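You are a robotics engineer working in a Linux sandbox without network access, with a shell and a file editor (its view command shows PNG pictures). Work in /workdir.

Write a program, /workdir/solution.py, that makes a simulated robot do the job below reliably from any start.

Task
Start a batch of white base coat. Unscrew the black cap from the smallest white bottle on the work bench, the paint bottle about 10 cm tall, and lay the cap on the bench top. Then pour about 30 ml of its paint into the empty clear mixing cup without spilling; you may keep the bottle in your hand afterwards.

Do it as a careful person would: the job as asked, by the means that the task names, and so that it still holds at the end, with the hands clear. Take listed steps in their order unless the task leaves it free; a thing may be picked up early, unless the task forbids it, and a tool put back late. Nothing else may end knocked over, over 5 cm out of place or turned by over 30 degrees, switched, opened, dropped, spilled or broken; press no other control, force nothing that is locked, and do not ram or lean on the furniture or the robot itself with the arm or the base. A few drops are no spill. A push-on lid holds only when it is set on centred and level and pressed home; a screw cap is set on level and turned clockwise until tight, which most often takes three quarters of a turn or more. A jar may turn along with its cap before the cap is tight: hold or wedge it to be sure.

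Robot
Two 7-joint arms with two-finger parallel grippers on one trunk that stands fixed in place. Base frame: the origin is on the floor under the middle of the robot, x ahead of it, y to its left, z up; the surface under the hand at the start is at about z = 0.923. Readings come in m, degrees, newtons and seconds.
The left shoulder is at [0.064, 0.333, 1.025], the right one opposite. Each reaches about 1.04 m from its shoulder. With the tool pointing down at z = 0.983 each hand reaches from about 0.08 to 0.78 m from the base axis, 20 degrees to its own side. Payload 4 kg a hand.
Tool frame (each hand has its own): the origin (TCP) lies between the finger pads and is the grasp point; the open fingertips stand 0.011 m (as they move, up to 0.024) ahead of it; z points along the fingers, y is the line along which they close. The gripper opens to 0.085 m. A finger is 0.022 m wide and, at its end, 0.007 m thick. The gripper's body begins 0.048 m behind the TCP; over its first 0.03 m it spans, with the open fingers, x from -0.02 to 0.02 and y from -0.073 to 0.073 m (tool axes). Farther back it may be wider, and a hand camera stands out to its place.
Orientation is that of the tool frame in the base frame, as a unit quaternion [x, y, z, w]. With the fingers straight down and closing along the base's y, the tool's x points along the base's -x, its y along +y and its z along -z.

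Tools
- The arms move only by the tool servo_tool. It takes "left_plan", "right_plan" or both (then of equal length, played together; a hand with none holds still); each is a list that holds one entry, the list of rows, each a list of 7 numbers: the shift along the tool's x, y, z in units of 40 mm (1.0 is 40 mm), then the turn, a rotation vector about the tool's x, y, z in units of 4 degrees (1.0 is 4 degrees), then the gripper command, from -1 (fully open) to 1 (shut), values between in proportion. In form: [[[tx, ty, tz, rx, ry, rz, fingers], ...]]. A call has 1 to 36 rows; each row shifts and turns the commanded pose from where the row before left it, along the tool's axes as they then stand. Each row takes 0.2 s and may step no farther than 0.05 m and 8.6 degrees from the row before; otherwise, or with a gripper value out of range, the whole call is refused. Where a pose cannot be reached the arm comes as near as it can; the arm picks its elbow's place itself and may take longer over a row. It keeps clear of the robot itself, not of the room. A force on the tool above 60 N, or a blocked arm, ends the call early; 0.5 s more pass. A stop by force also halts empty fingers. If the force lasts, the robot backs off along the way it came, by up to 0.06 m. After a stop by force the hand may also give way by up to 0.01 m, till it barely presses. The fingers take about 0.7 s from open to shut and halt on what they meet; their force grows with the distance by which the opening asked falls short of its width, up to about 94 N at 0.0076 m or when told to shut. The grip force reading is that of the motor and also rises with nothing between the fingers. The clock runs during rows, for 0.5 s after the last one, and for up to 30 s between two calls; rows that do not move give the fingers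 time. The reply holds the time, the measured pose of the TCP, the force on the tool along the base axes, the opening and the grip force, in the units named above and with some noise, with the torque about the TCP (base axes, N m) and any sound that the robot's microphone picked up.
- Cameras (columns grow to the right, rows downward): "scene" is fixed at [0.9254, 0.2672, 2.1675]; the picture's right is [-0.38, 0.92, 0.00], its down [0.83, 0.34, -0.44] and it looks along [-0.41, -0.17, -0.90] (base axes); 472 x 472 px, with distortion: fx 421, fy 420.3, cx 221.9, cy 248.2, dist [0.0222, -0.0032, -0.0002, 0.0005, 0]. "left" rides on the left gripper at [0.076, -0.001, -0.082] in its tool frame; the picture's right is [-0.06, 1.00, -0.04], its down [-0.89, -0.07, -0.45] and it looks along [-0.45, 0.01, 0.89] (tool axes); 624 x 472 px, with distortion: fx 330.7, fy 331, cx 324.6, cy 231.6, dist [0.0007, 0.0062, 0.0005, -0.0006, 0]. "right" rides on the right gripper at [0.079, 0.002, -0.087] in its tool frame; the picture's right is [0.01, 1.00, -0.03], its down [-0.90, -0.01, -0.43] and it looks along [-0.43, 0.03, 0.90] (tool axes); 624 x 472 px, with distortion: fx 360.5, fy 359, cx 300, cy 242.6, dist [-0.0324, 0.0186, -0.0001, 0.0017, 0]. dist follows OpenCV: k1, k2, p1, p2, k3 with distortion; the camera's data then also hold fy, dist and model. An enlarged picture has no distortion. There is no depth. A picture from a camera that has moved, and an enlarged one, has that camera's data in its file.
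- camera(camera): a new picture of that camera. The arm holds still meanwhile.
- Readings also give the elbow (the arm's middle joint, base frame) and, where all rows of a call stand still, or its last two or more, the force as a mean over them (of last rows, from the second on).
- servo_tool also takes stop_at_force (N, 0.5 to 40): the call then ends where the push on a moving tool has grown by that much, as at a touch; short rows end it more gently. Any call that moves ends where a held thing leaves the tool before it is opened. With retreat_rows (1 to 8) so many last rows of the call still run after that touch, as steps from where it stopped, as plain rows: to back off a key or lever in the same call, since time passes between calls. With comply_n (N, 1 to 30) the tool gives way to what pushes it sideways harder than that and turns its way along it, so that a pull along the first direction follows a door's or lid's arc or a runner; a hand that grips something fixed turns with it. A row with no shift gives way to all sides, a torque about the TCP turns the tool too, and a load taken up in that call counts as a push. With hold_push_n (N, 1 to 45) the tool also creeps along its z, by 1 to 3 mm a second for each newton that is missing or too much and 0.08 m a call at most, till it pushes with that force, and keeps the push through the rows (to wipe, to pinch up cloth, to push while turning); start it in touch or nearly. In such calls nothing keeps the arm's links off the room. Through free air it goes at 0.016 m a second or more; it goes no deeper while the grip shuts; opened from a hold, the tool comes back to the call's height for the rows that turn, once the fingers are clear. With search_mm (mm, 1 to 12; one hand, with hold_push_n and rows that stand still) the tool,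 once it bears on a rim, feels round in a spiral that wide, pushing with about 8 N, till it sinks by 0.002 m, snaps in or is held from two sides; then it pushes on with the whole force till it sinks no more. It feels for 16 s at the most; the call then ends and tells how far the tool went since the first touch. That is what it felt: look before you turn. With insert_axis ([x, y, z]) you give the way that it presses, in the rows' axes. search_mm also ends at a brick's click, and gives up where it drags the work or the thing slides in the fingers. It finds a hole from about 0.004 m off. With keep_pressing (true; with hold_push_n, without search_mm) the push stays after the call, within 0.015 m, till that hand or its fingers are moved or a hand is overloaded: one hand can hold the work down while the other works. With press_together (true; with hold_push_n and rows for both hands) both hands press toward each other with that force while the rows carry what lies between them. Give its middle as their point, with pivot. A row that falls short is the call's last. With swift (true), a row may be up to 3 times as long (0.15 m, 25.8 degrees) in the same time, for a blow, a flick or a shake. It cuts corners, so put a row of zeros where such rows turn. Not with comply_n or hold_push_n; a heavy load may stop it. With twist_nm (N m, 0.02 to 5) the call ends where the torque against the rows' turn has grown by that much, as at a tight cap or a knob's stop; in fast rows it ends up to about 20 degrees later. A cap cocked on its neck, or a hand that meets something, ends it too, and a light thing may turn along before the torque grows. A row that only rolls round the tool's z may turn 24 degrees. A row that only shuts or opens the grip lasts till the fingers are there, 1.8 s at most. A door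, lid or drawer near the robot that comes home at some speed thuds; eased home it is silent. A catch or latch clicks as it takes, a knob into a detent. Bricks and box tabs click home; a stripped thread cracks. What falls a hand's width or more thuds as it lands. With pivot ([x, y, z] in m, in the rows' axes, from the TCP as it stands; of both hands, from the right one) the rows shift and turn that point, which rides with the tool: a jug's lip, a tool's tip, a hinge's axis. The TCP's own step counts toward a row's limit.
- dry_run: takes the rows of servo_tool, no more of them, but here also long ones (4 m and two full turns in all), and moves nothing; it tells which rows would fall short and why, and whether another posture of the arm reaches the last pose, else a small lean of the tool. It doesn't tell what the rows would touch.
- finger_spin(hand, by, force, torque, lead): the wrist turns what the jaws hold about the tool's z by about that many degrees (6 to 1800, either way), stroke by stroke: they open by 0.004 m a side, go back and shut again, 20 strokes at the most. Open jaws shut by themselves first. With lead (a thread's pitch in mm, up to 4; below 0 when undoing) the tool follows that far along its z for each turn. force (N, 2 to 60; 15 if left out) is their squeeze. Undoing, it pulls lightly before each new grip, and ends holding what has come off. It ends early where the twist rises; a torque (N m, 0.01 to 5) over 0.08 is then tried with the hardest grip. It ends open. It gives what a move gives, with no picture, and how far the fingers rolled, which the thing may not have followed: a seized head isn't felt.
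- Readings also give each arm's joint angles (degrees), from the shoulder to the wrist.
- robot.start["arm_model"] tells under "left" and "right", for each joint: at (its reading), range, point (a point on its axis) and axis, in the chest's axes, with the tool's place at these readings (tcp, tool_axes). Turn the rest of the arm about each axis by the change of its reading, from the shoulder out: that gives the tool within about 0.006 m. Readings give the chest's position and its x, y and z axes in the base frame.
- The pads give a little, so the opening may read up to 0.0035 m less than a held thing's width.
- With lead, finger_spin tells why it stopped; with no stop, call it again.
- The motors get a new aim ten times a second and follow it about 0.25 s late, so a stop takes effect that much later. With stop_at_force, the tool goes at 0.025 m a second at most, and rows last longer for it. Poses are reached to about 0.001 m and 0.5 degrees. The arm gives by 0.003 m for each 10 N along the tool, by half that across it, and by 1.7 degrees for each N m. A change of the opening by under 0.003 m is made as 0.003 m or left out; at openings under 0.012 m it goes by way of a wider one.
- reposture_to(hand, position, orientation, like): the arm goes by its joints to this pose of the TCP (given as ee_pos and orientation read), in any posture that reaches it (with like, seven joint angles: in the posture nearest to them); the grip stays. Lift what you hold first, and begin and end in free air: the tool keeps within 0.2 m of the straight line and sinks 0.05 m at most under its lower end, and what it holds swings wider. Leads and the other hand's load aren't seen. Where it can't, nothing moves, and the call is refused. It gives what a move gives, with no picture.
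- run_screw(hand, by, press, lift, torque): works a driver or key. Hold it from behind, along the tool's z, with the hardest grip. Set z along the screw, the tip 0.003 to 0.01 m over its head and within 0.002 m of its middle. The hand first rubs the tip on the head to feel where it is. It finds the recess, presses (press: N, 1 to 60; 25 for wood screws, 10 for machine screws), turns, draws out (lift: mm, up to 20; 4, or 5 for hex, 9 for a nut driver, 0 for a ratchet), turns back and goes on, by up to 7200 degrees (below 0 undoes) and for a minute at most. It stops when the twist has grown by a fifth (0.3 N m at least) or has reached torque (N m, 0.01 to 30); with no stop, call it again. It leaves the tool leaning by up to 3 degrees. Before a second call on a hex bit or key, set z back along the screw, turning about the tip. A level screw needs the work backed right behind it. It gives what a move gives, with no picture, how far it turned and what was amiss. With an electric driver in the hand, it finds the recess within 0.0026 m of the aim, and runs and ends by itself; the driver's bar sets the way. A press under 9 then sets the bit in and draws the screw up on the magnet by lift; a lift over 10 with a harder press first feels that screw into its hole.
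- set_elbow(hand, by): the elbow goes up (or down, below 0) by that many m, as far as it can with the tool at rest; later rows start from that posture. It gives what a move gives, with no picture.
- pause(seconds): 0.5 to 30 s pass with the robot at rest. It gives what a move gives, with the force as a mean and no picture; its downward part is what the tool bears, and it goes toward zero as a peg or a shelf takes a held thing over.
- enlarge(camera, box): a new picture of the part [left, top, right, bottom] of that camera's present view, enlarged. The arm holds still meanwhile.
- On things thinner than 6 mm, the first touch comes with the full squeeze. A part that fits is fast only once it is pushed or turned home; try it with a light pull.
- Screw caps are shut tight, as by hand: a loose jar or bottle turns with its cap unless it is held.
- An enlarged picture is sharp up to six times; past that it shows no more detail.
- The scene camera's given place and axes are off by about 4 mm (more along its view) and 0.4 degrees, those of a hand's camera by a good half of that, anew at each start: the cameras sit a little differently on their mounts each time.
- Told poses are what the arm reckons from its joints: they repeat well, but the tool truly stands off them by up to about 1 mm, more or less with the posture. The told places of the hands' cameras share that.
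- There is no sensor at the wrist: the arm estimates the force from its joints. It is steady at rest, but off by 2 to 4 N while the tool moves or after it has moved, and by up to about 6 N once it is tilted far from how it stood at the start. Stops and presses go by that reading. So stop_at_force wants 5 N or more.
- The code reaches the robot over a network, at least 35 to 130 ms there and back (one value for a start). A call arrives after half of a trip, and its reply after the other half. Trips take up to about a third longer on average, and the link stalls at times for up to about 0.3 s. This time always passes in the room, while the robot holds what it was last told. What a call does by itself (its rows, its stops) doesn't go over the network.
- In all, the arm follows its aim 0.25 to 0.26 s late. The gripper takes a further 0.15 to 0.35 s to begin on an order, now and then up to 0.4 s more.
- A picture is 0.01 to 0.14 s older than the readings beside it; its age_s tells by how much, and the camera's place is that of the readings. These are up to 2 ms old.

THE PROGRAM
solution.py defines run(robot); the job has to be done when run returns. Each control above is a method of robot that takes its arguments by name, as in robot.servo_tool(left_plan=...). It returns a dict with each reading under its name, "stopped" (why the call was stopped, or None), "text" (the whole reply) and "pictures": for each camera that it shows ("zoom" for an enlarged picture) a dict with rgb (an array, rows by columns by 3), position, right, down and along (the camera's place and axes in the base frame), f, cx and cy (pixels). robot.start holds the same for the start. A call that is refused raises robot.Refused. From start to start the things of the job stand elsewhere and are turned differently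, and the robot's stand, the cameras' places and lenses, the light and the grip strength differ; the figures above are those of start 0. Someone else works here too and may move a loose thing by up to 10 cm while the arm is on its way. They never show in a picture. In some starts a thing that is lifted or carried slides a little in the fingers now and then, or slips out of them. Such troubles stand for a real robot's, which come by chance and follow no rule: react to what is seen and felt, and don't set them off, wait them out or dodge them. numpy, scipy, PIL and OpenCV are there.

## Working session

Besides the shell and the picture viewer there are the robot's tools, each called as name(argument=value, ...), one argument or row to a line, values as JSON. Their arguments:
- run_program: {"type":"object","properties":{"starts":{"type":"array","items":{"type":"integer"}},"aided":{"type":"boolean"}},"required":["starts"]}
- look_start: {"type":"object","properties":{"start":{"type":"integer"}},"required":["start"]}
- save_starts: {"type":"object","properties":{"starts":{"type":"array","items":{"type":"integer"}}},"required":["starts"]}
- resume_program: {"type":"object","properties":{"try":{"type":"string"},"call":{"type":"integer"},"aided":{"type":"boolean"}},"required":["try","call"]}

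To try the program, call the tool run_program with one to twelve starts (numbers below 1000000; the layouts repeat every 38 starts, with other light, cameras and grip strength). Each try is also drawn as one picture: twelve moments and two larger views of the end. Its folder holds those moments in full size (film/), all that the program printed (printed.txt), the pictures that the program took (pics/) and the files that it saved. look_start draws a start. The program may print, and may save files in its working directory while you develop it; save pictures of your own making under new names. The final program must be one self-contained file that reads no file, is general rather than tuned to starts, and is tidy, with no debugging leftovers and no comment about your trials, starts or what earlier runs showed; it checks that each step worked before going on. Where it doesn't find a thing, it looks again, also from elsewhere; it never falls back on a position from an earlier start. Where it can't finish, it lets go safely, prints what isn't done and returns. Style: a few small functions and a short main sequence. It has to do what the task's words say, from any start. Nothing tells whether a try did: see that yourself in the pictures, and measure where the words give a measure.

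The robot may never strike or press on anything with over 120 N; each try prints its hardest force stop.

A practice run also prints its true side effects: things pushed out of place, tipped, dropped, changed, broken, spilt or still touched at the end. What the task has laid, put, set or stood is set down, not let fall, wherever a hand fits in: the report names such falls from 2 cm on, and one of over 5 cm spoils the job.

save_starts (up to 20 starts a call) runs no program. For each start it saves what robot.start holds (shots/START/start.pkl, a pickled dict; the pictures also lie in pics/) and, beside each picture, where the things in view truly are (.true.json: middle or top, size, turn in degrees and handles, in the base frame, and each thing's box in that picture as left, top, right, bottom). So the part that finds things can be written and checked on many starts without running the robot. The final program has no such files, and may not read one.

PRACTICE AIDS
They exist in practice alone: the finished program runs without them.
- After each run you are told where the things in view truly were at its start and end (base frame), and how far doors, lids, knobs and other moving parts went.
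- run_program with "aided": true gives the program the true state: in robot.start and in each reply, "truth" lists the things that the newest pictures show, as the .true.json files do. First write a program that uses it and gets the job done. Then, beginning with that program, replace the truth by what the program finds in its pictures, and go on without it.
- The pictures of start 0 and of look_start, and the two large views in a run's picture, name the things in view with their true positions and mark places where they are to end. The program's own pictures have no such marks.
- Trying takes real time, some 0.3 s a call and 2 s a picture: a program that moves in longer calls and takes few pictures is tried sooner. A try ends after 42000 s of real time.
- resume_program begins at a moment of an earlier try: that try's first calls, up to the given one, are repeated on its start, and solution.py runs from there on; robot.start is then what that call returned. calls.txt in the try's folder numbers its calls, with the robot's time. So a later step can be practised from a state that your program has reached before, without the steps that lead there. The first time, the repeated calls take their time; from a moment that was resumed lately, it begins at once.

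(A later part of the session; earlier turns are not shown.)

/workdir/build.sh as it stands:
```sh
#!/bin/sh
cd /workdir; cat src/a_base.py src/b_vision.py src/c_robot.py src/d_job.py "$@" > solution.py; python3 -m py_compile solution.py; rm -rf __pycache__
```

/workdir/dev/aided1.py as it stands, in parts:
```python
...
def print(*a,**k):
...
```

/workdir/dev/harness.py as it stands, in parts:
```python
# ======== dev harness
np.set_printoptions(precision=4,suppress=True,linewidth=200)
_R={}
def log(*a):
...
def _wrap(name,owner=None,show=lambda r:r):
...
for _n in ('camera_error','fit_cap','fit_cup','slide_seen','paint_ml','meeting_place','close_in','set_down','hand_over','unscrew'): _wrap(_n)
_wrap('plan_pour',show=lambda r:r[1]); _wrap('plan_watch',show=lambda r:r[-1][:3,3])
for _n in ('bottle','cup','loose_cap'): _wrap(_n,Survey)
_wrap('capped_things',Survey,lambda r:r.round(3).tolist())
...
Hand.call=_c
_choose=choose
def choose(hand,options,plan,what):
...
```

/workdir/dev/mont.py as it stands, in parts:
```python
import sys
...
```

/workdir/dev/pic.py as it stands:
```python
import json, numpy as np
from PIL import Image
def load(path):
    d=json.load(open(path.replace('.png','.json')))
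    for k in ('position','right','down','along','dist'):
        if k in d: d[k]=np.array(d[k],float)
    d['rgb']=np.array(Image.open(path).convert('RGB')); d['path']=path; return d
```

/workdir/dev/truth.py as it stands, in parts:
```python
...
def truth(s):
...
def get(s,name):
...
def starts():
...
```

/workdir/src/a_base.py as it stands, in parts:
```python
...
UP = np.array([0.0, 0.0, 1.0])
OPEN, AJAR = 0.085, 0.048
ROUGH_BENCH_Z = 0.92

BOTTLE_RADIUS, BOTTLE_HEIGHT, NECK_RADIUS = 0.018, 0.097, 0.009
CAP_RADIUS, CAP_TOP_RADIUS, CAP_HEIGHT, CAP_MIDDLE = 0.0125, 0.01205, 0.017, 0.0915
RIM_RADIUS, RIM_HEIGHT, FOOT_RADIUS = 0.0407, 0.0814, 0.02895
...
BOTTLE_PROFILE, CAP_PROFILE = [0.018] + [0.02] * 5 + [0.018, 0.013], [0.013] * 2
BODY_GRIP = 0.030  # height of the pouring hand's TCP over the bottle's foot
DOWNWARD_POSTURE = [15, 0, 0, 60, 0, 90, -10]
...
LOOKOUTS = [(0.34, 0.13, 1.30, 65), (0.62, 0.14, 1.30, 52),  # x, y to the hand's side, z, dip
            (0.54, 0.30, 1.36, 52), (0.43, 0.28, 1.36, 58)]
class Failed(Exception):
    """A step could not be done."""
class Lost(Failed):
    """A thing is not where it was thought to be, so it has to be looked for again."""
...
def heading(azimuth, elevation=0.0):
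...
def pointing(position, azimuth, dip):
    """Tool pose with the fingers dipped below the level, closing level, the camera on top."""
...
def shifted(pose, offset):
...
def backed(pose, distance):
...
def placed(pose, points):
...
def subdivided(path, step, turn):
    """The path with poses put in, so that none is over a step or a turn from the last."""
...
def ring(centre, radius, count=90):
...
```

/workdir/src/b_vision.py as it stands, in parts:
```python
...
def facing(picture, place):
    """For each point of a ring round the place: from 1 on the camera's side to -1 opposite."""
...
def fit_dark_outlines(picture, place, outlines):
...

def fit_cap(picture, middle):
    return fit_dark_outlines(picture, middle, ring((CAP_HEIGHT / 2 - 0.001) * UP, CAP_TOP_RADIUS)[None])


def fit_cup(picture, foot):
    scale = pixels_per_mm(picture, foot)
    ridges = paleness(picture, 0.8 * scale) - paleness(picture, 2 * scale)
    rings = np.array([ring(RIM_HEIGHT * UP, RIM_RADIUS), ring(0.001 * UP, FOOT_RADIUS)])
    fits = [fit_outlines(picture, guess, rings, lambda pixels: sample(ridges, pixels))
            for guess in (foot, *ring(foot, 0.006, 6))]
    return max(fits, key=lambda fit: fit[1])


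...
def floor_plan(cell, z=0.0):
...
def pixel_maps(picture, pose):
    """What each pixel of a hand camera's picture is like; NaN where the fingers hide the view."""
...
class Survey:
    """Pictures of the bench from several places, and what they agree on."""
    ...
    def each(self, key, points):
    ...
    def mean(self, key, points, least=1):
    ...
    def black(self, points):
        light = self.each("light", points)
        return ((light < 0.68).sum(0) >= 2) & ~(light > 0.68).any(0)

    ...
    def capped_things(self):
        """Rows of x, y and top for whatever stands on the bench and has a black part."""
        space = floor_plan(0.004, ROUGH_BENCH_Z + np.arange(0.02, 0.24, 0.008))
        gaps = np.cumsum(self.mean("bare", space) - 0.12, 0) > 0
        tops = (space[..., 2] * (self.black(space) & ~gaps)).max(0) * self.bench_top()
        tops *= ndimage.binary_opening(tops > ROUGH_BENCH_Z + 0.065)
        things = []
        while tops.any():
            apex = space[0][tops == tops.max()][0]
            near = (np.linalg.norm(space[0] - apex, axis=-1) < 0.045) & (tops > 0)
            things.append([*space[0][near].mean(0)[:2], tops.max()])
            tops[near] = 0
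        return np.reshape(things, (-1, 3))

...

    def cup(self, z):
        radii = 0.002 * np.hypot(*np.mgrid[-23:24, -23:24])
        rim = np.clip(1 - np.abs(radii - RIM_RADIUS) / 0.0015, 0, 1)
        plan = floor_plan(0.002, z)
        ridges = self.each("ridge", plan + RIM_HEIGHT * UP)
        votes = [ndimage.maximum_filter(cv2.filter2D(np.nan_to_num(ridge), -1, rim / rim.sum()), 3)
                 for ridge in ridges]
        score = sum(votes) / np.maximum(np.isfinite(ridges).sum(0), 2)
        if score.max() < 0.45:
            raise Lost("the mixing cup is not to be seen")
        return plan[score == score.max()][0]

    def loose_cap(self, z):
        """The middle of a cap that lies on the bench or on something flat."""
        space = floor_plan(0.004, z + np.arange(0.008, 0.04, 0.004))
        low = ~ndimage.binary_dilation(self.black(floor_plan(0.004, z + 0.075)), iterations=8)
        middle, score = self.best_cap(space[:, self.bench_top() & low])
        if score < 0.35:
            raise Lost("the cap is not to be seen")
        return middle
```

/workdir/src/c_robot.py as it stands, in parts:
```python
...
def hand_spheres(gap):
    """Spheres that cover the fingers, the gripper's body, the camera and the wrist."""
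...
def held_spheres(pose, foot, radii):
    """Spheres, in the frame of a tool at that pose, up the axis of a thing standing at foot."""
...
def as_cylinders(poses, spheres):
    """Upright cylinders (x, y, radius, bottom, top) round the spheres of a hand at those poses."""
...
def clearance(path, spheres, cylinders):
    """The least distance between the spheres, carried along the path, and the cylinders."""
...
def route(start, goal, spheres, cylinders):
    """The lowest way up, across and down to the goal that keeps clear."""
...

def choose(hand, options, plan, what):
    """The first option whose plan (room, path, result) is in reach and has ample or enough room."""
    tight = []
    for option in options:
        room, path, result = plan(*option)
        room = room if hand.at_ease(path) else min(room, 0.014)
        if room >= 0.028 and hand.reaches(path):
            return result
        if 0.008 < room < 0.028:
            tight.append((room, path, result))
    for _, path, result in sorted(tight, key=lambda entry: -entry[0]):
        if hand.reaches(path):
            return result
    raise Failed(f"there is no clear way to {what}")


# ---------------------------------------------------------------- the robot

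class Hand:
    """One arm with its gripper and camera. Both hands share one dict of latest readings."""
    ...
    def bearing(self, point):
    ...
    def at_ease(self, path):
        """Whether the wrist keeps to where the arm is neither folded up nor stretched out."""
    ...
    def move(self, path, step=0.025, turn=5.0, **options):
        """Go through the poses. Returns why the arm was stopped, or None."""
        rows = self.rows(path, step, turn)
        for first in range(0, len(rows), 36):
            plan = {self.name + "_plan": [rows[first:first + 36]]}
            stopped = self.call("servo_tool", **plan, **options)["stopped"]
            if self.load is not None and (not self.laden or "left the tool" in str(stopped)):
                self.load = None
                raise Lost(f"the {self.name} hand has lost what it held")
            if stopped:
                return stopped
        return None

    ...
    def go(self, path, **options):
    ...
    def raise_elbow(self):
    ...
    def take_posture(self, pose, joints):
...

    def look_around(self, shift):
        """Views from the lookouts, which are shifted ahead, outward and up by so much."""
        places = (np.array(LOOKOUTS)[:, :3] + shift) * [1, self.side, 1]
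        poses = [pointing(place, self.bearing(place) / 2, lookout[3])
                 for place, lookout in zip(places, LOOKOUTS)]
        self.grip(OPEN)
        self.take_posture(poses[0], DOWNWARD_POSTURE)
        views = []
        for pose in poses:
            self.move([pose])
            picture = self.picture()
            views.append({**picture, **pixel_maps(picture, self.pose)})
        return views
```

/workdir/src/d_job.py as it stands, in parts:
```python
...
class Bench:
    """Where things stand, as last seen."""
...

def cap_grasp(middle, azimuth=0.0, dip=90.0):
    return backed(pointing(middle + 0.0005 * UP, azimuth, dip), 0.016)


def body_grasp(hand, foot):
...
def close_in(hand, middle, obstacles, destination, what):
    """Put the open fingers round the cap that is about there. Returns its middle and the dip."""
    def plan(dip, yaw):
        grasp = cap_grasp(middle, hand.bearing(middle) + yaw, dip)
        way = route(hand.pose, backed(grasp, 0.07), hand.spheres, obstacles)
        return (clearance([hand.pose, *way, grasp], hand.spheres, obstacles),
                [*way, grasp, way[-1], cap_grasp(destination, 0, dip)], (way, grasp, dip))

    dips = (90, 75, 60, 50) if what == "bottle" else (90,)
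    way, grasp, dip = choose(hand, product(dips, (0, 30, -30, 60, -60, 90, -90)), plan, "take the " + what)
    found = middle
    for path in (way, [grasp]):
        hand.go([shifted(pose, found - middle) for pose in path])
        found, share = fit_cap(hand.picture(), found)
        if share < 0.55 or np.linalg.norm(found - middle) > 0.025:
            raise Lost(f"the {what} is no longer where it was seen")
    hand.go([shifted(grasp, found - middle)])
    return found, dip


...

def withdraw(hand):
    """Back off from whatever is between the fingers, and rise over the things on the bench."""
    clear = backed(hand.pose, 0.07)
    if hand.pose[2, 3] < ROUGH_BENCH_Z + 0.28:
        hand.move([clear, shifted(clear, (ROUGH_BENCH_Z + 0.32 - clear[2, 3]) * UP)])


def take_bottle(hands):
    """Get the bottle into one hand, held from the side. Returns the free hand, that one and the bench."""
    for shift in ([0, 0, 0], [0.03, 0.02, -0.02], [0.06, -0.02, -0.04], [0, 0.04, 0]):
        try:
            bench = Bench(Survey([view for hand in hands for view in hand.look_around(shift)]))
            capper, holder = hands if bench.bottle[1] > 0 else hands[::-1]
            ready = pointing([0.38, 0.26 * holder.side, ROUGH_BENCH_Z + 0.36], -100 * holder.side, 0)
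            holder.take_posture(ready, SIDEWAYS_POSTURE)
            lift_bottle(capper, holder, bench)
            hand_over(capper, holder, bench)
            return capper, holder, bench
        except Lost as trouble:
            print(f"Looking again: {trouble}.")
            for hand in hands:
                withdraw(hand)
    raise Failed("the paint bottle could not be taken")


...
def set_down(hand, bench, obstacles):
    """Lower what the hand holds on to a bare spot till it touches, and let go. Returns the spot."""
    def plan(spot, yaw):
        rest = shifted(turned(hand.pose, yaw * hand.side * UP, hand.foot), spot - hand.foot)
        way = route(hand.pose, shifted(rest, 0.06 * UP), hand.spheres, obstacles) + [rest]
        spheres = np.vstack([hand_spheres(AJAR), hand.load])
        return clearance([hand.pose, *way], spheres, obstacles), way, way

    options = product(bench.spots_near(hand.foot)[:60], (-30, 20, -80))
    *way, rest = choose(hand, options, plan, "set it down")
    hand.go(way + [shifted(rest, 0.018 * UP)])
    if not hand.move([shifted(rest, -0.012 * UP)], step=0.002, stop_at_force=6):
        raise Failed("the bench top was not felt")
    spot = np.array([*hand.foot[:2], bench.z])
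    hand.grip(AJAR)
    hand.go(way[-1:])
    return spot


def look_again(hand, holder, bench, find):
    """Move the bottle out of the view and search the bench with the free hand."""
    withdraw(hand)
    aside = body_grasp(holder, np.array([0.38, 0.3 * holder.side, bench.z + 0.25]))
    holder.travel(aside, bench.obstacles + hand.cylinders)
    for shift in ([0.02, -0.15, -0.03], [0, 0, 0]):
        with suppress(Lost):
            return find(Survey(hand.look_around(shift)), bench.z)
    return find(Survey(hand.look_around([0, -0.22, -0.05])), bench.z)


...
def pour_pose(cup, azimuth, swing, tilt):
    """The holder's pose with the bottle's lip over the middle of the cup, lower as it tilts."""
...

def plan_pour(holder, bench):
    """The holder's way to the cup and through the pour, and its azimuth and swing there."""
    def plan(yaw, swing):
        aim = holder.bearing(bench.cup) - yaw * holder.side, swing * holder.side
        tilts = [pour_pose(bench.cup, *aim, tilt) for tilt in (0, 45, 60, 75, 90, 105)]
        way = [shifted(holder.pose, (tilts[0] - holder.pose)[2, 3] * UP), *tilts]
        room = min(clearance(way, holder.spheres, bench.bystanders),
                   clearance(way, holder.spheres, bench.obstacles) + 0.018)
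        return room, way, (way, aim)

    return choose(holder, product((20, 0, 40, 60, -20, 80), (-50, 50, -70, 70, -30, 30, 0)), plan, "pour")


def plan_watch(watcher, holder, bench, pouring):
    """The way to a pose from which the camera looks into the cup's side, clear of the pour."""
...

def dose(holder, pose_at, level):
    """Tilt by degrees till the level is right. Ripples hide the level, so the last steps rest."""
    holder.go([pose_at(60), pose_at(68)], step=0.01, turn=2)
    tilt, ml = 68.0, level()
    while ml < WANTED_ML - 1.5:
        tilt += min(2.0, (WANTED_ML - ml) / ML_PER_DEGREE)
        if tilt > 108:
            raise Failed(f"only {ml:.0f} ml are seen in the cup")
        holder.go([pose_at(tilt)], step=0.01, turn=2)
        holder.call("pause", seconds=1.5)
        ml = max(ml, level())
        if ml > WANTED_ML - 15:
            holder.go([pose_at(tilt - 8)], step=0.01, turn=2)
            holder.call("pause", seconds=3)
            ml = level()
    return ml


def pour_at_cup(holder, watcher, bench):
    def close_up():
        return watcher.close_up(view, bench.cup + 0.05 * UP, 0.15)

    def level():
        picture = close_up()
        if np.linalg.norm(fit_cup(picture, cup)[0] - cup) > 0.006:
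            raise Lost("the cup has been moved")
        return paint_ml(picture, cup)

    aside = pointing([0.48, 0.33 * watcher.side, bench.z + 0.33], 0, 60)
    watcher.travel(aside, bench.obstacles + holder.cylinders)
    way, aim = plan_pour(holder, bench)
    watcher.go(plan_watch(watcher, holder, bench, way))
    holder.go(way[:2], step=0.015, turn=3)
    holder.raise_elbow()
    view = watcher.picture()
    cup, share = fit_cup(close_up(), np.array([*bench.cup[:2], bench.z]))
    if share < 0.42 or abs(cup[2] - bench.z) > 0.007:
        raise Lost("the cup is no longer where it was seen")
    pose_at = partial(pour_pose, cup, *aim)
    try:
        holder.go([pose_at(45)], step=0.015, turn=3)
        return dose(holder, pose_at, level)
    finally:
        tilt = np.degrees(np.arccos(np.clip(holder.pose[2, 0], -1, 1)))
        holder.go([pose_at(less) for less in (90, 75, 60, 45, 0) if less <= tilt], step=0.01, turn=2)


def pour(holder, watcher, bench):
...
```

```bash
cd /workdir && python3 - <<'EOF'
s=open('src/b_vision.py').read()
s=s.replace("((light < 0.68).sum(0) >= 2)","((light < 0.42).sum(0) >= 2)")
s=s.replace("np.arange(0.02, 0.24, 0.008)","np.arange(0.008, 0.24, 0.008)").replace('''space) - 0.12, 0) > 0''','''space), 0) > 1.5''')
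open('src/b_vision.py','w').write(s)
EOF
cd dev; python3 t_sv.py; ../build.sh dev/harness.py
```

```text
4 [ 1.1 -0.8 -0.5] [-1.  -1.  -0.5] 483 [(57, 33, 23), (56, 15, 19), (66, 39, 10), (61, 40, 9)]
5 [ 1.6  1.9 -2.5] [ 1.   1.  -2.5] 450 [(52, 16, 20), (54, 36, 15)]
6 [ 0.9 -1.   1.5] [-1.  -2.   1.5] 504 [(53, 37, 24), (55, 40, 19), (53, 16, 19), (53, -39, 10)]
7 [ 1.  -0.5 -1.5] [-1.  -1.  -1.5] 426 [(53, 18, 20), (55, 36, 15), (62, 40, 12)]
8 [ 2.2 -1.7 -4.5] [ 0.   0.  -4.5] 463 [(52, 11, 19), (52, 33, 14), (60, 36, 13), (50, 35, 12), (54, 38, 9), (61, 38, 9)]
9 [-1.2  1.2 -4.5] [ 0.   0.  -4.5] 546 [(54, 18, 19), (60, 42, 15), (53, 39, 15)]
10 [  2.4   3.8 -11.5] [-162.  -396.   -11.5] 550 [(58, 36, 22), (58, 15, 21), (59, 39, 18), (65, 37, 13), (67, 39, 11)]
11 [ 1.7 -2.1 -2.5] [ 1.   1.  -2.5] 541 [(54, 33, 21), (57, 12, 19)]
12 [0.1 0.6 0.5] [ 0.  -2.   0.5] 263 [(88, 29, 24), (91, 31, 22), (86, 10, 20)]
13 [162.8 295.2  45.5] [ 277.  -227.    45.5] 273 [(88, 38, 20), (92, 41, 17), (94, 43, 13), (75, -11, 7)]
14 [ 1.3 -0.5 -1.5] [ 2.  -1.  -1.5] 549 [(63, -13, 19), (65, -34, 14), (68, -36, 11)]
15 [-1.5  0.2  0.5] [-2.  -1.   0.5] 502 [(56, 35, 23), (58, 37, 19), (52, 14, 19), (65, 37, 16), (67, 38, 10)]
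```

```bash
cd /workdir && python3 - <<'EOF'
s=open('src/b_vision.py').read()
s=s.replace('''        return ((light < 0.42).sum(0) >= 2) & ~(light > 0.68).any(0)
''','''        return ((light < 0.42).sum(0) >= 2) & ~(light > 0.68).any(0) | (self.mean("blob", points, 3) > 0.42)
''')
a=s.index('    def cup(self'); b=s.index('    def loose_cap')
s=s[:a]+'''    def cup(self, z):
        """The foot of the clearest pale ring of the size and at the height of the cup's rim."""
        radii = 0.002 * np.hypot(*np.mgrid[-23:24, -23:24])
        rim = np.clip(1 - np.abs(radii - RIM_RADIUS) / 0.0015, 0, 1)
        feet = floor_plan(0.002, z + np.array([-0.007, 0, 0.007]))
        ridges = self.each("ridge", feet + RIM_HEIGHT * UP)
        votes = [[ndimage.maximum_filter(cv2.filter2D(layer, -1, rim / rim.sum()), 3) for layer in view]
                 for view in np.nan_to_num(ridges)]
        score = np.sum(votes, 0) / np.maximum(np.isfinite(ridges).sum(0), 3)
        if score.max() < 0.42:
            raise Lost("the mixing cup is not to be seen")
        return feet[score == score.max()][0]

'''+s[b:]
open('src/b_vision.py','w').write(s)
h=open('dev/harness.py').read()
h+='''import json as _json, pickle as _pickle
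_T={}; _V=[]
_pic=Hand.picture
def _p(self):
    p=_pic(self)
    for t in self.readings.get('truth',[]):
        _T.setdefault(t['name'],t)
    log('  truth',[(t['name'][:8],t['centre'],t.get('tilt')) for t in self.readings.get('truth',[]) if t['name'] in ('white paint bottle','mixing cup')])
    _V.append((self.name,self.pose,self.camera_error,p['position'])); _pickle.dump(_V,open('poses.pkl','wb')); _json.dump(_T,open('seen.json','w')); return p
Hand.picture=_p
'''
open('dev/harness.py','w').write(h)
EOF
cd dev; python3 t_sv.py; ../build.sh dev/harness.py
```

```text
4 [ 1.1 -0.8 -0.5] [-1.  -1.  -0.5] 483 [(57, 33, 23), (56, 15, 19), (66, 39, 10), (61, 40, 9)]
5 [ 1.6  1.9 -2.5] [ 1.   1.  -2.5] 450 [(52, 16, 20), (54, 36, 15)]
6 [ 0.9 -1.   1.5] [-1.  -2.   1.5] 504 [(53, 37, 24), (55, 40, 19), (53, 16, 19), (53, -39, 10)]
7 [ 1.  -0.5 -1.5] [-1.  -1.  -1.5] 426 [(53, 18, 20), (55, 36, 15), (62, 40, 12)]
8 [ 2.2 -1.7 -4.5] [ 0.   0.  -4.5] 463 [(52, 11, 19), (52, 33, 14), (60, 36, 13), (50, 35, 12), (54, 38, 9), (61, 38, 9)]
9 [-1.2  1.2 -4.5] [2.  0.  2.5] 546 [(54, 18, 19), (60, 42, 15), (53, 39, 15)]
10 [ 2.9  3.9 -9.5] [ 0.  -0.  -2.5] 542 [(58, 36, 22), (58, 15, 20), (59, 39, 18), (65, 37, 13), (67, 39, 11)]
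11 [ 1.7 -2.1 -2.5] [ 1.   1.  -2.5] 541 [(54, 33, 21), (57, 12, 19)]
12 [0.1 0.6 0.5] [ 0.  -2.   0.5] 263 [(88, 29, 24), (91, 31, 22), (86, 9, 20)]
13 the mixing cup is not to be seen
14 [ 1.3 -0.5 -1.5] [ 2.  -1.  -1.5] 549 [(63, -13, 19), (65, -34, 14), (68, -36, 11)]
15 [-1.5  0.2  0.5] [-2.  -1.   0.5] 502 [(56, 35, 23), (58, 37, 19), (52, 14, 19), (65, 37, 16), (67, 38, 10)]
```

run_program(
  starts=[2,14],
  aided=true,
)

```text
start 2: the program ran to its end; ended at 145 s after 58 calls; force stops 0; side effects: none; picture: runs/010_start2/film.png
truly, at the start (base frame, m): white paint bottle middle [0.636, 0.061, 0.969], turned 167.0 degrees; work bench top top [0.699, 0.154, 0.92], turned -93.0 degrees; mixing cup middle [0.808, -0.044, 0.961], turned 149.0 degrees; bottle cap middle [0.656, 0.165, 1.079], turned -100.0 degrees; bottle cap middle [0.636, 0.061, 1.012], turned 167.0 degrees; gloss clear bottle middle [0.656, 0.165, 1.003], turned -100.0 degrees; paper slip middle [0.641, -0.103, 0.923], its own corners [[0.615, -0.091, 0.922], [0.646, -0.132, 0.922], [0.668, -0.115, 0.922], [0.637, -0.074, 0.922]], 100% lying open; cup lid middle [0.641, -0.103, 0.923], turned -93.0 degrees; bottle cap middle [0.669, 0.385, 1.116], turned -103.0 degrees; nitrile glove middle [0.665, -0.261, 0.931]; reducer bottle middle [0.669, 0.385, 1.022], turned -103.0 degrees
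truly, at the end (base frame, m): white paint bottle middle [0.5, -0.088, 1.091], turned 132.0 degrees; work bench top top [0.699, 0.154, 0.92], turned -93.0 degrees; mixing cup middle [0.808, -0.044, 0.961], turned 149.0 degrees; bottle cap middle [0.5, 0.06, 0.929], turned 102.0 degrees; paper slip middle [0.641, -0.103, 0.923], its own corners [[0.615, -0.091, 0.922], [0.646, -0.132, 0.922], [0.668, -0.115, 0.922], [0.637, -0.074, 0.922]], 100% lying open; cup lid middle [0.641, -0.103, 0.923], turned -93.0 degrees; bottle cap middle [0.669, 0.385, 1.116], turned -103.0 degrees; nitrile glove middle [0.665, -0.261, 0.931]; bottle cap middle [0.656, 0.165, 1.079], turned -100.0 degrees; gloss clear bottle middle [0.656, 0.165, 1.003], turned -100.0 degrees; reducer bottle middle [0.669, 0.385, 1.022], turned -103.0 degrees; bottle cap middle [0.76, 0.417, 1.012], turned -118.0 degrees; candy paint bottle middle [0.76, 0.417, 0.969], turned -118.0 degrees; sanding pad middle [0.65, 0.519, 0.922], turned -39.0 degrees; nitrile glove middle [0.861, -0.255, 0.932]
Not done: pour the paint; there is no clear way to watch the cup.

start 14: the program ran to its end; ended at 204 s after 102 calls; force stops 0; side effects: none; picture: runs/010_start14/film.png
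truly, at the start (base frame, m): white paint bottle middle [0.484, 0.157, 0.96], turned -4.0 degrees; work bench top top [0.595, -0.103, 0.912], turned 96.0 degrees; mixing cup middle [0.78, -0.119, 0.953], turned -142.0 degrees; bottle cap middle [0.484, 0.157, 1.004], turned -4.0 degrees; bottle cap middle [0.632, -0.131, 1.071], turned 144.0 degrees; nitrile glove middle [0.368, 0.273, 0.923]; gloss clear bottle middle [0.632, -0.131, 0.995], turned 144.0 degrees; cotton swab middle [0.452, -0.301, 0.914], turned 115.0 degrees; masking film roll middle [0.305, 0.422, 0.92], turned 164.0 degrees; bottle cap middle [0.656, -0.342, 1.108], turned 95.0 degrees; nitrile glove middle [0.559, 0.312, 0.923]; paper slip middle [0.609, 0.159, 0.915], its own corners [[0.638, 0.152, 0.914], [0.6, 0.187, 0.914], [0.581, 0.167, 0.914], [0.618, 0.131, 0.914]], 100% lying open; cup lid middle [0.609, 0.159, 0.915], turned 96.0 degrees; bottle cap middle [0.582, -0.397, 1.004], turned 136.0 degrees; reducer bottle middle [0.656, -0.342, 1.013], turned 95.0 degrees
truly, at the end (base frame, m): white paint bottle middle [0.38, -0.3, 1.209], turned 19.0 degrees; work bench top top [0.595, -0.103, 0.912], turned 96.0 degrees; mixing cup middle [0.78, -0.119, 0.953], turned -142.0 degrees; bottle cap middle [0.441, 0.099, 0.92], turned -62.0 degrees; paper slip middle [0.609, 0.159, 0.915], its own corners [[0.638, 0.152, 0.914], [0.6, 0.187, 0.914], [0.581, 0.167, 0.914], [0.618, 0.131, 0.914]], 100% lying open; cup lid middle [0.609, 0.159, 0.915], turned 96.0 degrees; nitrile glove middle [0.368, 0.273, 0.923]; nitrile glove middle [0.559, 0.312, 0.923]; cotton swab middle [0.452, -0.301, 0.914], turned 115.0 degrees; bottle cap middle [0.582, -0.397, 1.004], turned 136.0 degrees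; bottle cap middle [0.656, -0.342, 1.108], turned 95.0 degrees; gloss clear bottle middle [0.632, -0.131, 0.995], turned 144.0 degrees; bottle cap middle [0.632, -0.131, 1.071], turned 144.0 degrees; candy paint bottle middle [0.582, -0.397, 0.96], turned 136.0 degrees; paper towel middle [0.424, -0.494, 0.923], its own corners [[0.531, -0.535, 0.919], [0.479, -0.403, 0.916], [0.316, -0.448, 0.912], [0.373, -0.589, 0.912]], 82% lying open; reducer bottle middle [0.656, -0.342, 1.013], turned 95.0 degrees
truly, parts that move: right glasses arm turns from 84 (shut) to 0 (open) degrees: -0 at the start, -0 to -0 on the way, -0 at the end
Not done: lay the cap on the bench, pour the paint; the cap could not be laid down.
```

```bash
cd /workdir && grep -v truth runs/010_start2/log.txt | cut -c1-190 | grep -v "servo_tool" ; grep -v truth runs/010_start14/log.txt | cut -c1-220 | sed -n '14,70p' | grep -v "servo_tool.*[0-9] $"
```

```text
10.2     reposture_to left [0.3397 0.1301 1.2999] tilt 65.0 gap 0.0853 [ 27  -8 -14  72   8  93 -20] elbow 1.441 
10.9 camera_error [ 0.0013 -0.0019 -0.0014]
28.7     reposture_to right [ 0.34   -0.1303  1.2997] tilt 65.1 gap 0.0853 [ 27  -8 -14  71   8  93 -21] elbow 1.441 
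29.5 camera_error [0.0026 0.0017 0.0034]
36.8 capped_things [[0.672, 0.386, 1.152], [0.657, 0.165, 1.12], [0.686, 0.404, 1.096], [0.755, 0.415, 1.056], [0.638, 0.06, 1.032], [0.774, 0.432, 1.0]]
36.8 bottle [0.6376 0.0603 0.9185]
36.8 cup [ 0.81   -0.044   0.9185]
51.2     reposture_to right [ 0.3799 -0.2604  1.2799] tilt 0.0 gap 0.0853 [ -68   33  -56   92  124 -105  -70] elbow 1.3819 
51.2 meeting_place [0.5    0.06   1.0435]
51.2 choose take the bottle left [(60, 60), np.float64(0.037007915999759486), np.True_]
55.4 fit_cap (array([0.6353, 0.0604, 1.0131]), np.float64(0.9888888888888889))
56.7 fit_cap (array([0.6358, 0.0605, 1.012 ]), np.float64(1.0))
57.6 close_in (array([0.6358, 0.0605, 1.012 ]), 60)
67.2 slide_seen 0.00650000000000002
73.0 hand_over None
76.0 slide_seen -0.0049999999999999906
121.4     finger_spin left [0.4992 0.0612 1.1592] tilt 89.7 gap 0.0244 [  38   30   14   46   -6  105 -158] elbow 1.389 it has come off its thread and is still held
128.6 unscrew None
131.2 choose set it down left [(array([0.5   , 0.06  , 0.9205]), -30), np.float64(0.04921898076184128), np.True_]
139.9 set_down [0.5003 0.06   0.9205]
139.9 fit_cap (array([0.5007, 0.0596, 0.9306]), np.float64(0.9222222222222223))
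143.8 choose pour right [(0, 70), np.float64(0.022970457841951054), np.True_]
143.8 plan_pour (np.float64(21.176341054977073), -70)
143.8 plan_watch RAISED Failed('there is no clear way to watch the cup')
32.8 camera_error [0.0003 0.0029 0.0003]
37.0 capped_things [[0.662, -0.347, 1.136], [0.633, -0.131, 1.12], [0.581, -0.398, 1.048], [0.484, 0.155, 1.016]]
37.0 bottle [0.4855 0.1567 0.8985]
37.0 cup [ 0.782  -0.12    0.9055]
51.3     reposture_to right [ 0.3802 -0.2594  1.28  ] tilt 0.0 gap 0.0851 [ -68   32  -56   92  124 -105  -70] elbow 1.3821 
51.3 meeting_place [0.44   0.1    1.0235]
51.3 choose take the bottle left [(90, 0), np.float64(0.20499537326781), np.True_]
54.6 fit_cap (array([0.4853, 0.1566, 0.9943]), np.float64(0.5888888888888889))
56.0 fit_cap (array([0.4856, 0.1565, 0.9918]), np.float64(0.5555555555555556))
57.1 close_in (array([0.4856, 0.1565, 0.9918]), 90)
65.9 slide_seen 0.0020000000000000157
71.0 hand_over None
73.0 slide_seen -0.008499999999999994
118.6     finger_spin left [0.439  0.1002 1.1495] tilt 90.2 gap 0.0244 [  40   18   14   66   -4   96 -157] elbow 1.425 it has come off its thread and is still held
125.9 unscrew None
128.7 choose set it down left [(array([0.44  , 0.1   , 0.9003]), -30), np.float64(0.04747224895114273), np.True_]
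133.4     servo_tool left [0.4414 0.099  0.9359] tilt 89.9 gap 0.0244 [ 22  26 -13  96   7  59  -7] elbow 1.4048 stopped in row 7 (left hand): the force on the tool changed by as much as was asked; the commanded pose now
136.0 set_down [0.4415 0.0991 0.9003]
136.0 fit_cap (array([0.4513, 0.0939, 0.9387]), np.float64(0.23333333333333334))
146.0     reposture_to left [ 0.3593 -0.0203  1.27  ] tilt 65.1 gap 0.0851 [ 40   8 -23  62  18  90 -34] elbow 1.442 
154.3 loose_cap [0.44   0.1    0.9163]
154.3 choose take the cap left [(90, 0), np.float64(0.16480481887230686), np.True_]
158.2 fit_cap (array([0.4405, 0.0999, 0.919 ]), np.float64(0.8111111111111111))
159.6 fit_cap (array([0.4405, 0.0996, 0.9194]), np.float64(0.7222222222222222))
160.5 close_in (array([0.4405, 0.0996, 0.9194]), 90)
```

```bash
cd /workdir && python3 dev/mont.py 6 0.5 $(ls runs/010_start14/pics/*.png | grep -v /000_ | head -18)
```

```text
(no output)
```

View /workdir/dev/m.png

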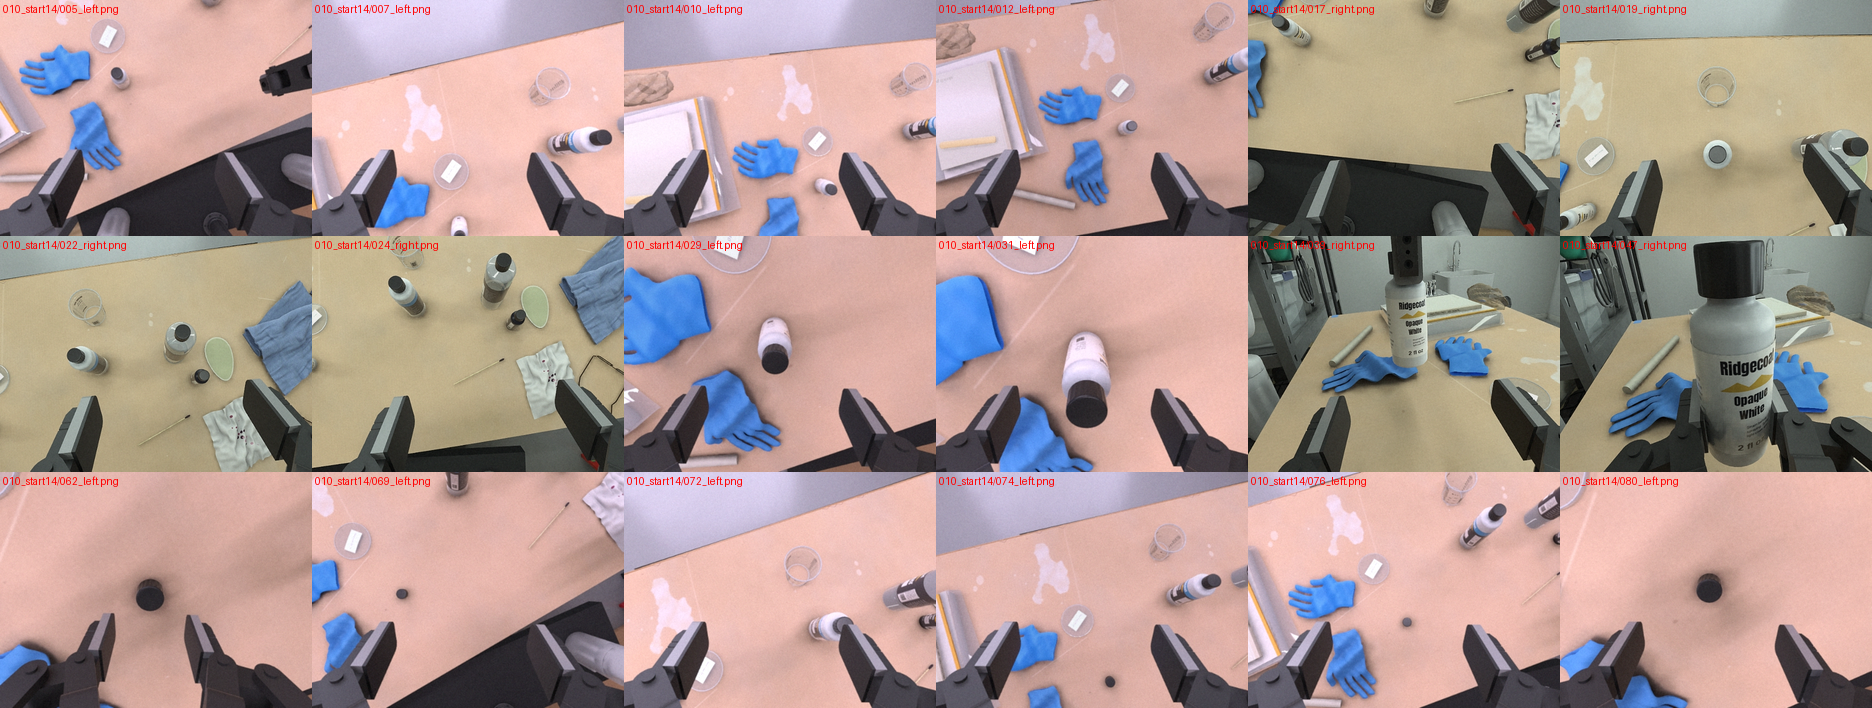

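```bash
cd /workdir && python3 - <<'EOF'
s=open('src/b_vision.py').read()
a=s.index('def fit_cap'); b=s.index('def fit_cup')
s=s[:a]+'''def fit_cap(picture, middle):
    """From right above only the top's edge shows dark; from aslant the whole silhouette does."""
    top = ring((CAP_HEIGHT / 2 - 0.001) * UP, CAP_TOP_RADIUS)
    silhouette = np.where(facing(picture, middle)[:, None] > 0.3, ring(-CAP_HEIGHT / 2 * UP, CAP_RADIUS), top)
    fits = [fit_dark_outlines(picture, middle + rise * UP, outline[None])
            for outline in (top, silhouette) for rise in (0, -0.012, 0.012)]
    return max(fits, key=lambda fit: fit[1])


'''+s[b:]
open('src/b_vision.py','w').write(s)

s=open('src/c_robot.py').read()
a=s.index('def choose'); b=s.index('# ---------------------------------------------------------------- the robot')
s=s[:a]+'''def feasible(hand, options, plan):
    """The results of the plans (room, path, result) in reach: roomy ones in order, then tight ones."""
    tight = []
    for option in options:
        room, path, result = plan(*option)
        room = room if hand.at_ease(path) else min(room, 0.014)
        if room >= 0.028 and hand.reaches(path):
            yield result
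        if 0.008 < room < 0.028:
            tight.append((room, path, result))
    for _, path, result in sorted(tight, key=lambda entry: -entry[0]):
        if hand.reaches(path):
            yield result


def first(results, purpose):
    for result in results:
        return result
    raise Failed(f"there is no clear way to {purpose}")


'''+s[b:]
s=s.replace('for first in range(0, len(rows), 36)','for begin in range(0, len(rows), 36)').replace('rows[first:first + 36]','rows[begin:begin + 36]')
s=s[:s.index('    def look_around')].rstrip()+'\n\n\n'
open('src/c_robot.py','w').write(s)

s=open('src/d_job.py').read()
a=s.index('def withdraw'); b=s.index('def take_bottle')
s=s[:a]+s[b:]
s=s.replace('''def cap_grasp(''','''def look_around(hands, shift):
    """Survey the bench with empty hands from the lookouts, shifted ahead, outward and up by so much."""
    def lookouts(hand):
        places = (np.array(LOOKOUTS)[:, :3] + shift) * [1, hand.side, 1]
        return [pointing(place, hand.bearing(place) / 2, dip) for place, (*_, dip) in zip(places, LOOKOUTS)]

    for hand in sorted(hands, key=lambda hand: hand.side * hand.pose[1, 3]):
        hand.withdraw()
        hand.take_posture(lookouts(hand)[0], DOWNWARD_POSTURE)
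    views = []
    for hand in hands:
        for pose in lookouts(hand):
            hand.move([pose])
            picture = hand.picture()
            views.append({**picture, **pixel_maps(picture, hand.pose)})
    return Survey(views)


def cap_grasp(''')
s=s.replace("Bench(Survey([view for hand in hands for view in hand.look_around(shift)]))","Bench(look_around(hands, shift))")
s=s.replace('''            for hand in hands:
                withdraw(hand)
''','')
s=s.replace("    withdraw(hand)\n","    hand.withdraw()\n").replace("Survey(hand.look_around(shift))","look_around([hand], shift)").replace("Survey(hand.look_around([0, -0.22, -0.05]))","look_around([hand], [0, -0.22, -0.05])")
s=s.replace('''    way, grasp, dip = choose(hand, product(dips, (0, 30, -30, 60, -60, 90, -90)), plan, "take the " + what)
''','''    options = product(dips, (0, 30, -30, 60, -60, 90, -90))
    way, grasp, dip = first(feasible(hand, options, plan), "take the " + what)
''').replace("(90, 75, 60, 50) if","(75, 60, 50, 90, 40) if").replace("share < 0.55 or","share < 0.65 or")
s=s.replace('choose(hand, options, plan, "set it down")','first(feasible(hand, options, plan), "set it down")')
a=s.index('def plan_pour'); b=s.index('def dose')
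s=s[:a]+'''def ways_to_pour(holder, bench):
    """The holder's ways to the cup and through the pour, each with its azimuth and swing."""
    def plan(yaw, swing):
        aim = holder.bearing(bench.cup) - yaw * holder.side, swing * holder.side
        tilts = [pour_pose(bench.cup, *aim, tilt) for tilt in (0, 45, 60, 75, 90, 105)]
        way = [shifted(holder.pose, (tilts[0] - holder.pose)[2, 3] * UP), *tilts]
        room = min(clearance(way, holder.spheres, bench.bystanders),
                   clearance(way, holder.spheres, bench.obstacles) + 0.018)
        return room, way, (way, aim)

    return feasible(holder, product((20, 0, 40, 60, -20, 80), (-50, 50, -70, 70, -30, 30, 0)), plan)


def ways_to_watch(watcher, holder, bench, pouring):
    """Ways to poses from which the camera looks into the cup's side, clear of the pour."""
    busy = as_cylinders(subdivided([holder.pose, *pouring], 0.1, 30), holder.spheres)
    blinds = bench.bystanders + as_cylinders(pouring[-3:-1], holder.spheres)
    obstacles = bench.obstacles + holder.cylinders

    def plan(squint, distance, yaw):
        azimuth = watcher.bearing(bench.cup) - yaw * watcher.side
        eye = bench.cup - distance * heading(azimuth, -40)
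        post = pointing(eye, azimuth + squint, 26)
        post[:3, 3] = placed(post, -CAMERA_PLACE)
        way = route(watcher.pose, post, watcher.spheres, obstacles)
        sight = np.linspace([*bench.cup + 0.01 * UP, 0.03], [*eye, 0], 20)
        return min(clearance([watcher.pose, *way], watcher.spheres, obstacles),
                   clearance([post], watcher.spheres, busy),
                   clearance([np.eye(4)], sight, blinds) + 0.02), way, way

    options = product((0, 22, -22), (0.31, 0.38, 0.46), (40, 25, 55, 10, 70, -5, 85, -20))
    return feasible(watcher, options, plan)


'''+s[b:]
s=s.replace('''    way, aim = plan_pour(holder, bench)
    watcher.go(plan_watch(watcher, holder, bench, way))
    holder.go(way[:2], step=0.015, turn=3)
''','''    plans = ((pouring, aim, watching) for pouring, aim in ways_to_pour(holder, bench)
             for watching in ways_to_watch(watcher, holder, bench, pouring))
    pouring, aim, watching = first(plans, "pour and watch the cup")
    watcher.go(watching)
    watcher.raise_elbow()
    holder.go(pouring[:2], step=0.015, turn=3)
''').replace("abs(cup[2] - bench.z) > 0.007","abs(cup[2] - bench.z) > 0.01")
open('src/d_job.py','w').write(s)
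s=open('src/a_base.py').read()
s=s.replace("ROUGH_BENCH_Z = 0.92\n","CAMERA_PLACE = np.array([0.078, 0.0, -0.084])  # in the tool frame\nROUGH_BENCH_Z = 0.92\n")
open('src/a_base.py','w').write(s)
h=open('dev/harness.py').read()
h=h.replace("_wrap('plan_pour',show=lambda r:r[1]); _wrap('plan_watch',show=lambda r:r[-1][:3,3])\n","")
a=h.index('_choose=choose'); b=h.index('import json as')
h=h[:a]+'''_feasible=feasible
def feasible(hand,options,plan):
    def p(*o):
        room,path,res=plan(*o); return room,path,(res,o,round(float(room),3),bool(hand.at_ease(path)))
    for res,*info in _feasible(hand,options,p): log('choose',plan.__qualname__[:13],hand.name,info); yield res
'''+h[b:]
h=h.replace("linewidth=200)","linewidth=200,legacy='1.25')")
open('dev/harness.py','w').write(h)
EOF
cat > dev/t_plan.py <<'EOF'
import sys,glob,json,time,pickle
exec(''.join(open(f'/workdir/src/{n}.py').read() for n in ('a_base','b_vision','c_robot','d_job')))
from truth import *
np.set_printoptions(precision=2,suppress=True,linewidth=170,legacy='1.25')
def setp(h,P,gap):
    h.readings.update({h.name+'_orientation':Rotation.from_matrix(P[:3,:3]).as_quat(),h.name+'_ee_pos':P[:3,3],h.name+'_finger_gap':gap})
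def reaches(h,path):
    r=np.linalg.norm([backed(p,0.31)[:3,3]-h.shoulder for p in path],axis=1); return r.max()<0.72 and r.min()>0.24
Hand.reaches=reaches
_f=feasible; info={}
def feasible(hand,options,plan):
    def p(*o):
        room,path,res=plan(*o); return room,path,(res,o,round(float(room),3),bool(hand.at_ease(path)))
    for res,*i in _f(hand,options,p): info[plan.__qualname__[8:12]]=i; yield res
def trial(cup,by,hn):
    b=Bench.__new__(Bench); b.z=0.92; b.cup=np.array([*cup,0.92]); b.bystanders=by; R={}
    H=Hand(None,hn,R); C=Hand(None,'left' if hn=='right' else 'right',R)
    foot=np.array([0.44,0.12*H.side,1.045]); setp(H,body_grasp(H,foot),0.0324); H.opening=0.027; H.load=held_spheres(H.pose,foot,BOTTLE_PROFILE)
    setp(C,pointing([0.48,0.33*C.side,1.25],0,60),AJAR); info.clear(); t0=time.time()
    try: first(((p,a,w) for p,a in ways_to_pour(H,b) for w in ways_to_watch(C,H,b,p)),'x'); return dict(info),round(time.time()-t0)
    except Failed: return 'FAILED',dict(info),round(time.time()-t0)
if __name__=='__main__':
  for s in starts():
    cup=get(s,'mixing cup')[0]['centre'][:2]; B=get(s,'white paint bottle')[0]['centre']
    by=[(*t['centre'][:2],0.033,0,0.92+t['size'][2]+0.04) for t in truth(s) if t['name'].endswith('bottle') and not t['name'].startswith('white')]
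    hn='right' if B[1]>0 else 'left'
    print(s,cup,hn,*trial(cup,by,hn))
EOF
cd dev; python3 t_plan.py
cat > t_cap3.py <<'EOF'
import sys,glob,json,time,pickle
exec(''.join(open(f'/workdir/src/{n}.py').read() for n in ('a_base','b_vision','c_robot','d_job')))
from pic import load
np.set_printoptions(precision=1,suppress=True,linewidth=170,legacy='1.25')
def pics(d):
    fs=[f for f in sorted(glob.glob(d+'/pics/*.png')) if '/000_' not in f and 'zoom' not in f]; out=[]
    for f,(n,P,e,pos) in zip(fs,pickle.load(open(d+'/poses.pkl','rb'))):
        p=load(f); p['position']=pos; p['P']=P; out.append(p)
    return out
if __name__=='__main__':
  rng=np.random.default_rng(0)
  for d,ks,M in (('010_start14',(8,9),[0.484, 0.157, 1.004]),('010_start14',(12,17,18),[0.441, 0.099, 0.92]),('010_start2',(8,9),[0.636, 0.061, 1.012]),('010_start2',(12,),[0.5, 0.06, 0.929])):
    V=pics('/workdir/runs/'+d); M=np.array(M)
    for k in ks:
        r=[fit_cap(V[k],M+rng.normal(size=3)*[.003,.003,.008]) for i in range(8)]
        print(d,k,(r[0][0]-M)*1000,np.array([np.linalg.norm(a-M)*1000 for a,q in r]),[round(q,2) for a,q in r])
EOF
python3 t_cap3.py
```

```text
0 [0.388, -0.031] left {'pour': [(40, 0), 0.032, True], 'watc': [(0, 0.31, 40), 0.066, True]} 0
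1 [0.817, -0.081] right FAILED {} 0
2 [0.808, -0.044] right {'pour': [(0, -70), 0.024, True], 'watc': [(22, 0.46, 10), 0.028, True]} 1
3 [0.396, 0.212] right {'pour': [(20, -30), 0.027, True], 'watc': [(0, 0.31, 40), 0.043, True]} 0
4 [0.389, -0.029] left {'pour': [(40, 0), 0.032, True], 'watc': [(0, 0.31, 40), 0.066, True]} 0
5 [0.689, 0.113] left FAILED {} 0
6 [0.359, 0.098] left {'pour': [(40, -50), 0.012, False], 'watc': [(0, 0.31, 40), 0.063, True]} 0
7 [0.717, 0.099] left {'pour': [(-20, 30), 0.008, True], 'watc': [(0, 0.31, 40), 0.031, True]} 0
8 [0.382, -0.096] left FAILED {} 0
9 [0.298, 0.012] left FAILED {} 0
10 [0.676, 0.098] left FAILED {} 0
11 [0.727, 0.095] left FAILED {} 0
12 [0.614, 0.048] left {'pour': [(60, 0), 0.032, True], 'watc': [(0, 0.31, 40), 0.065, True]} 0
13 [0.719, 0.087] left {'pour': [(0, 30), 0.027, True], 'watc': [(0, 0.31, 40), 0.049, True]} 0
14 [0.78, -0.119] right FAILED {} 0
15 [0.742, 0.107] right {'pour': [(20, -70), 0.024, True], 'watc': [(0, 0.46, 55), 0.031, True]} 0
16 [0.716, -0.092] right FAILED {} 0
17 [0.361, -0.028] left {'pour': [(40, 0), 0.032, True], 'watc': [(0, 0.31, 40), 0.066, True]} 0
18 [0.386, 0.114] left {'pour': [(40, -50), 0.012, False], 'watc': [(0, 0.31, 40), 0.064, True]} 0
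19 [0.624, 0.077] left FAILED {} 0
010_start14 8 [-3.   1.3 -4.9] [6.  5.9 5.9 5.9 5.8 5.8 5.9 5.9] [1.0, 1.0, 0.99, 1.0, 0.98, 0.99, 1.0, 1.0]
010_start14 9 [-2.3  1.  -2.4] [3.5 3.5 3.5 3.5 3.5 3.6 3.5 3.5] [1.0, 1.0, 1.0, 1.0, 1.0, 1.0, 1.0, 1.0]
010_start14 12 [-1.8  1.6 -3.3] [4.1 3.9 3.9 3.8 4.  3.9 4.1 3.9] [0.98, 0.99, 0.99, 0.99, 1.0, 0.99, 0.98, 0.99]
010_start14 17 [-1.8  1.6 -3.8] [4.5 4.3 4.3 4.3 4.3 4.4 4.4 4.4] [0.98, 0.99, 0.96, 0.98, 0.99, 0.98, 0.97, 0.98]
010_start14 18 [-1.4  1.1 -1.8] [2.6 2.5 2.5 2.5 2.5 2.5 2.6 2.6] [1.0, 1.0, 1.0, 1.0, 0.99, 1.0, 1.0, 0.99]
010_start2 8 [-0.7 -0.6  1.2] [1.5 1.5 1.5 1.5 1.5 1.5 1.5 1.5] [0.99, 1.0, 0.99, 1.0, 1.0, 0.99, 0.99, 0.99]
010_start2 9 [-0.2 -0.5 -0. ] [0.6 0.5 0.5 0.5 0.5 0.5 0.5 0.5] [1.0, 1.0, 1.0, 1.0, 1.0, 1.0, 1.0, 1.0]
010_start2 12 [-1.8  1.2 -2.9] [3.6 1.6 1.6 3.4 3.4 1.7 1.6 1.7] [0.96, 0.94, 0.94, 0.97, 0.96, 0.94, 0.94, 0.91]
```

```bash
cd /workdir && grep -H "^pour\|^view [0-9.]* [-0-9]*$" runs/007_start*/log.txt | sed 's/runs.007_//; s/.log.txt//' | paste - - ; cd dev; cat > t_plan2.py <<'EOF'
from t_plan import *
foot=np.zeros(3); G=pointing(foot+BODY_GRIP*UP,0,0); sp=np.vstack([hand_spheres(0.0324),held_spheres(G,foot,BOTTLE_PROFILE)])
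cyl=[(0,0,RIM_RADIUS+0.002,0,RIM_HEIGHT)]
for sw in (0,30,50,70,90):
    o=[]
    for t in (45,60,75,90,100,105):
        c=[clearance([pour_pose(foot,0,sw,t)],s[None],cyl) for s in sp]; o.append((t,round(min(c)*1000),int(np.argmin(c))))
    print(sw,o)
print(sp[[0,1,2,6,8,10]])
EOF
python3 t_plan2.py
```

```text
start10:pour -80.0 0	start10:view 0.2 40
start11:pour -60.0 -30	start11:view 0.2 40
start12:pour -20.0 0	start12:view 0.2 40
start13:pour -60.0 -30	start13:view 0.2 40
start15:pour 40.0 30	start15:view 0.28 60
start4:pour -19.999999999999993 0	start4:view 0.2 40
start5:pour -80.0 -30	start5:view 0.2 40
start6:pour -40.0 0	start6:view 0.2 40
start7:pour 20.0 30	start7:view 0.28 40
start8:pour -20.0 0	start8:view 0.2 40
start9:pour -20.0 0	start9:view 0.2 40
0 [(45, 36, 17), (60, 21, 0), (75, 15, 21), (90, 14, 22), (100, 20, 23), (105, 21, 23)]
30 [(45, 36, 17), (60, 12, 3), (75, 9, 3), (90, 14, 22), (100, 20, 23), (105, 21, 23)]
50 [(45, 35, 3), (60, 9, 3), (75, 7, 3), (90, 14, 3), (100, 20, 23), (105, 21, 23)]
70 [(45, 32, 4), (60, 9, 4), (75, 7, 4), (90, 12, 4), (100, 20, 23), (105, 21, 23)]
90 [(45, 14, 5), (60, -2, 5), (75, 1, 4), (90, 8, 4), (100, 15, 4), (105, 19, 4)]
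[[ 0.    0.02  0.01  0.01]
 [ 0.    0.02 -0.01  0.02]
 [ 0.    0.04 -0.05  0.03]
 [ 0.08  0.   -0.09  0.03]
 [ 0.   -0.04 -0.08  0.03]
 [ 0.06 -0.03 -0.15  0.03]]
```

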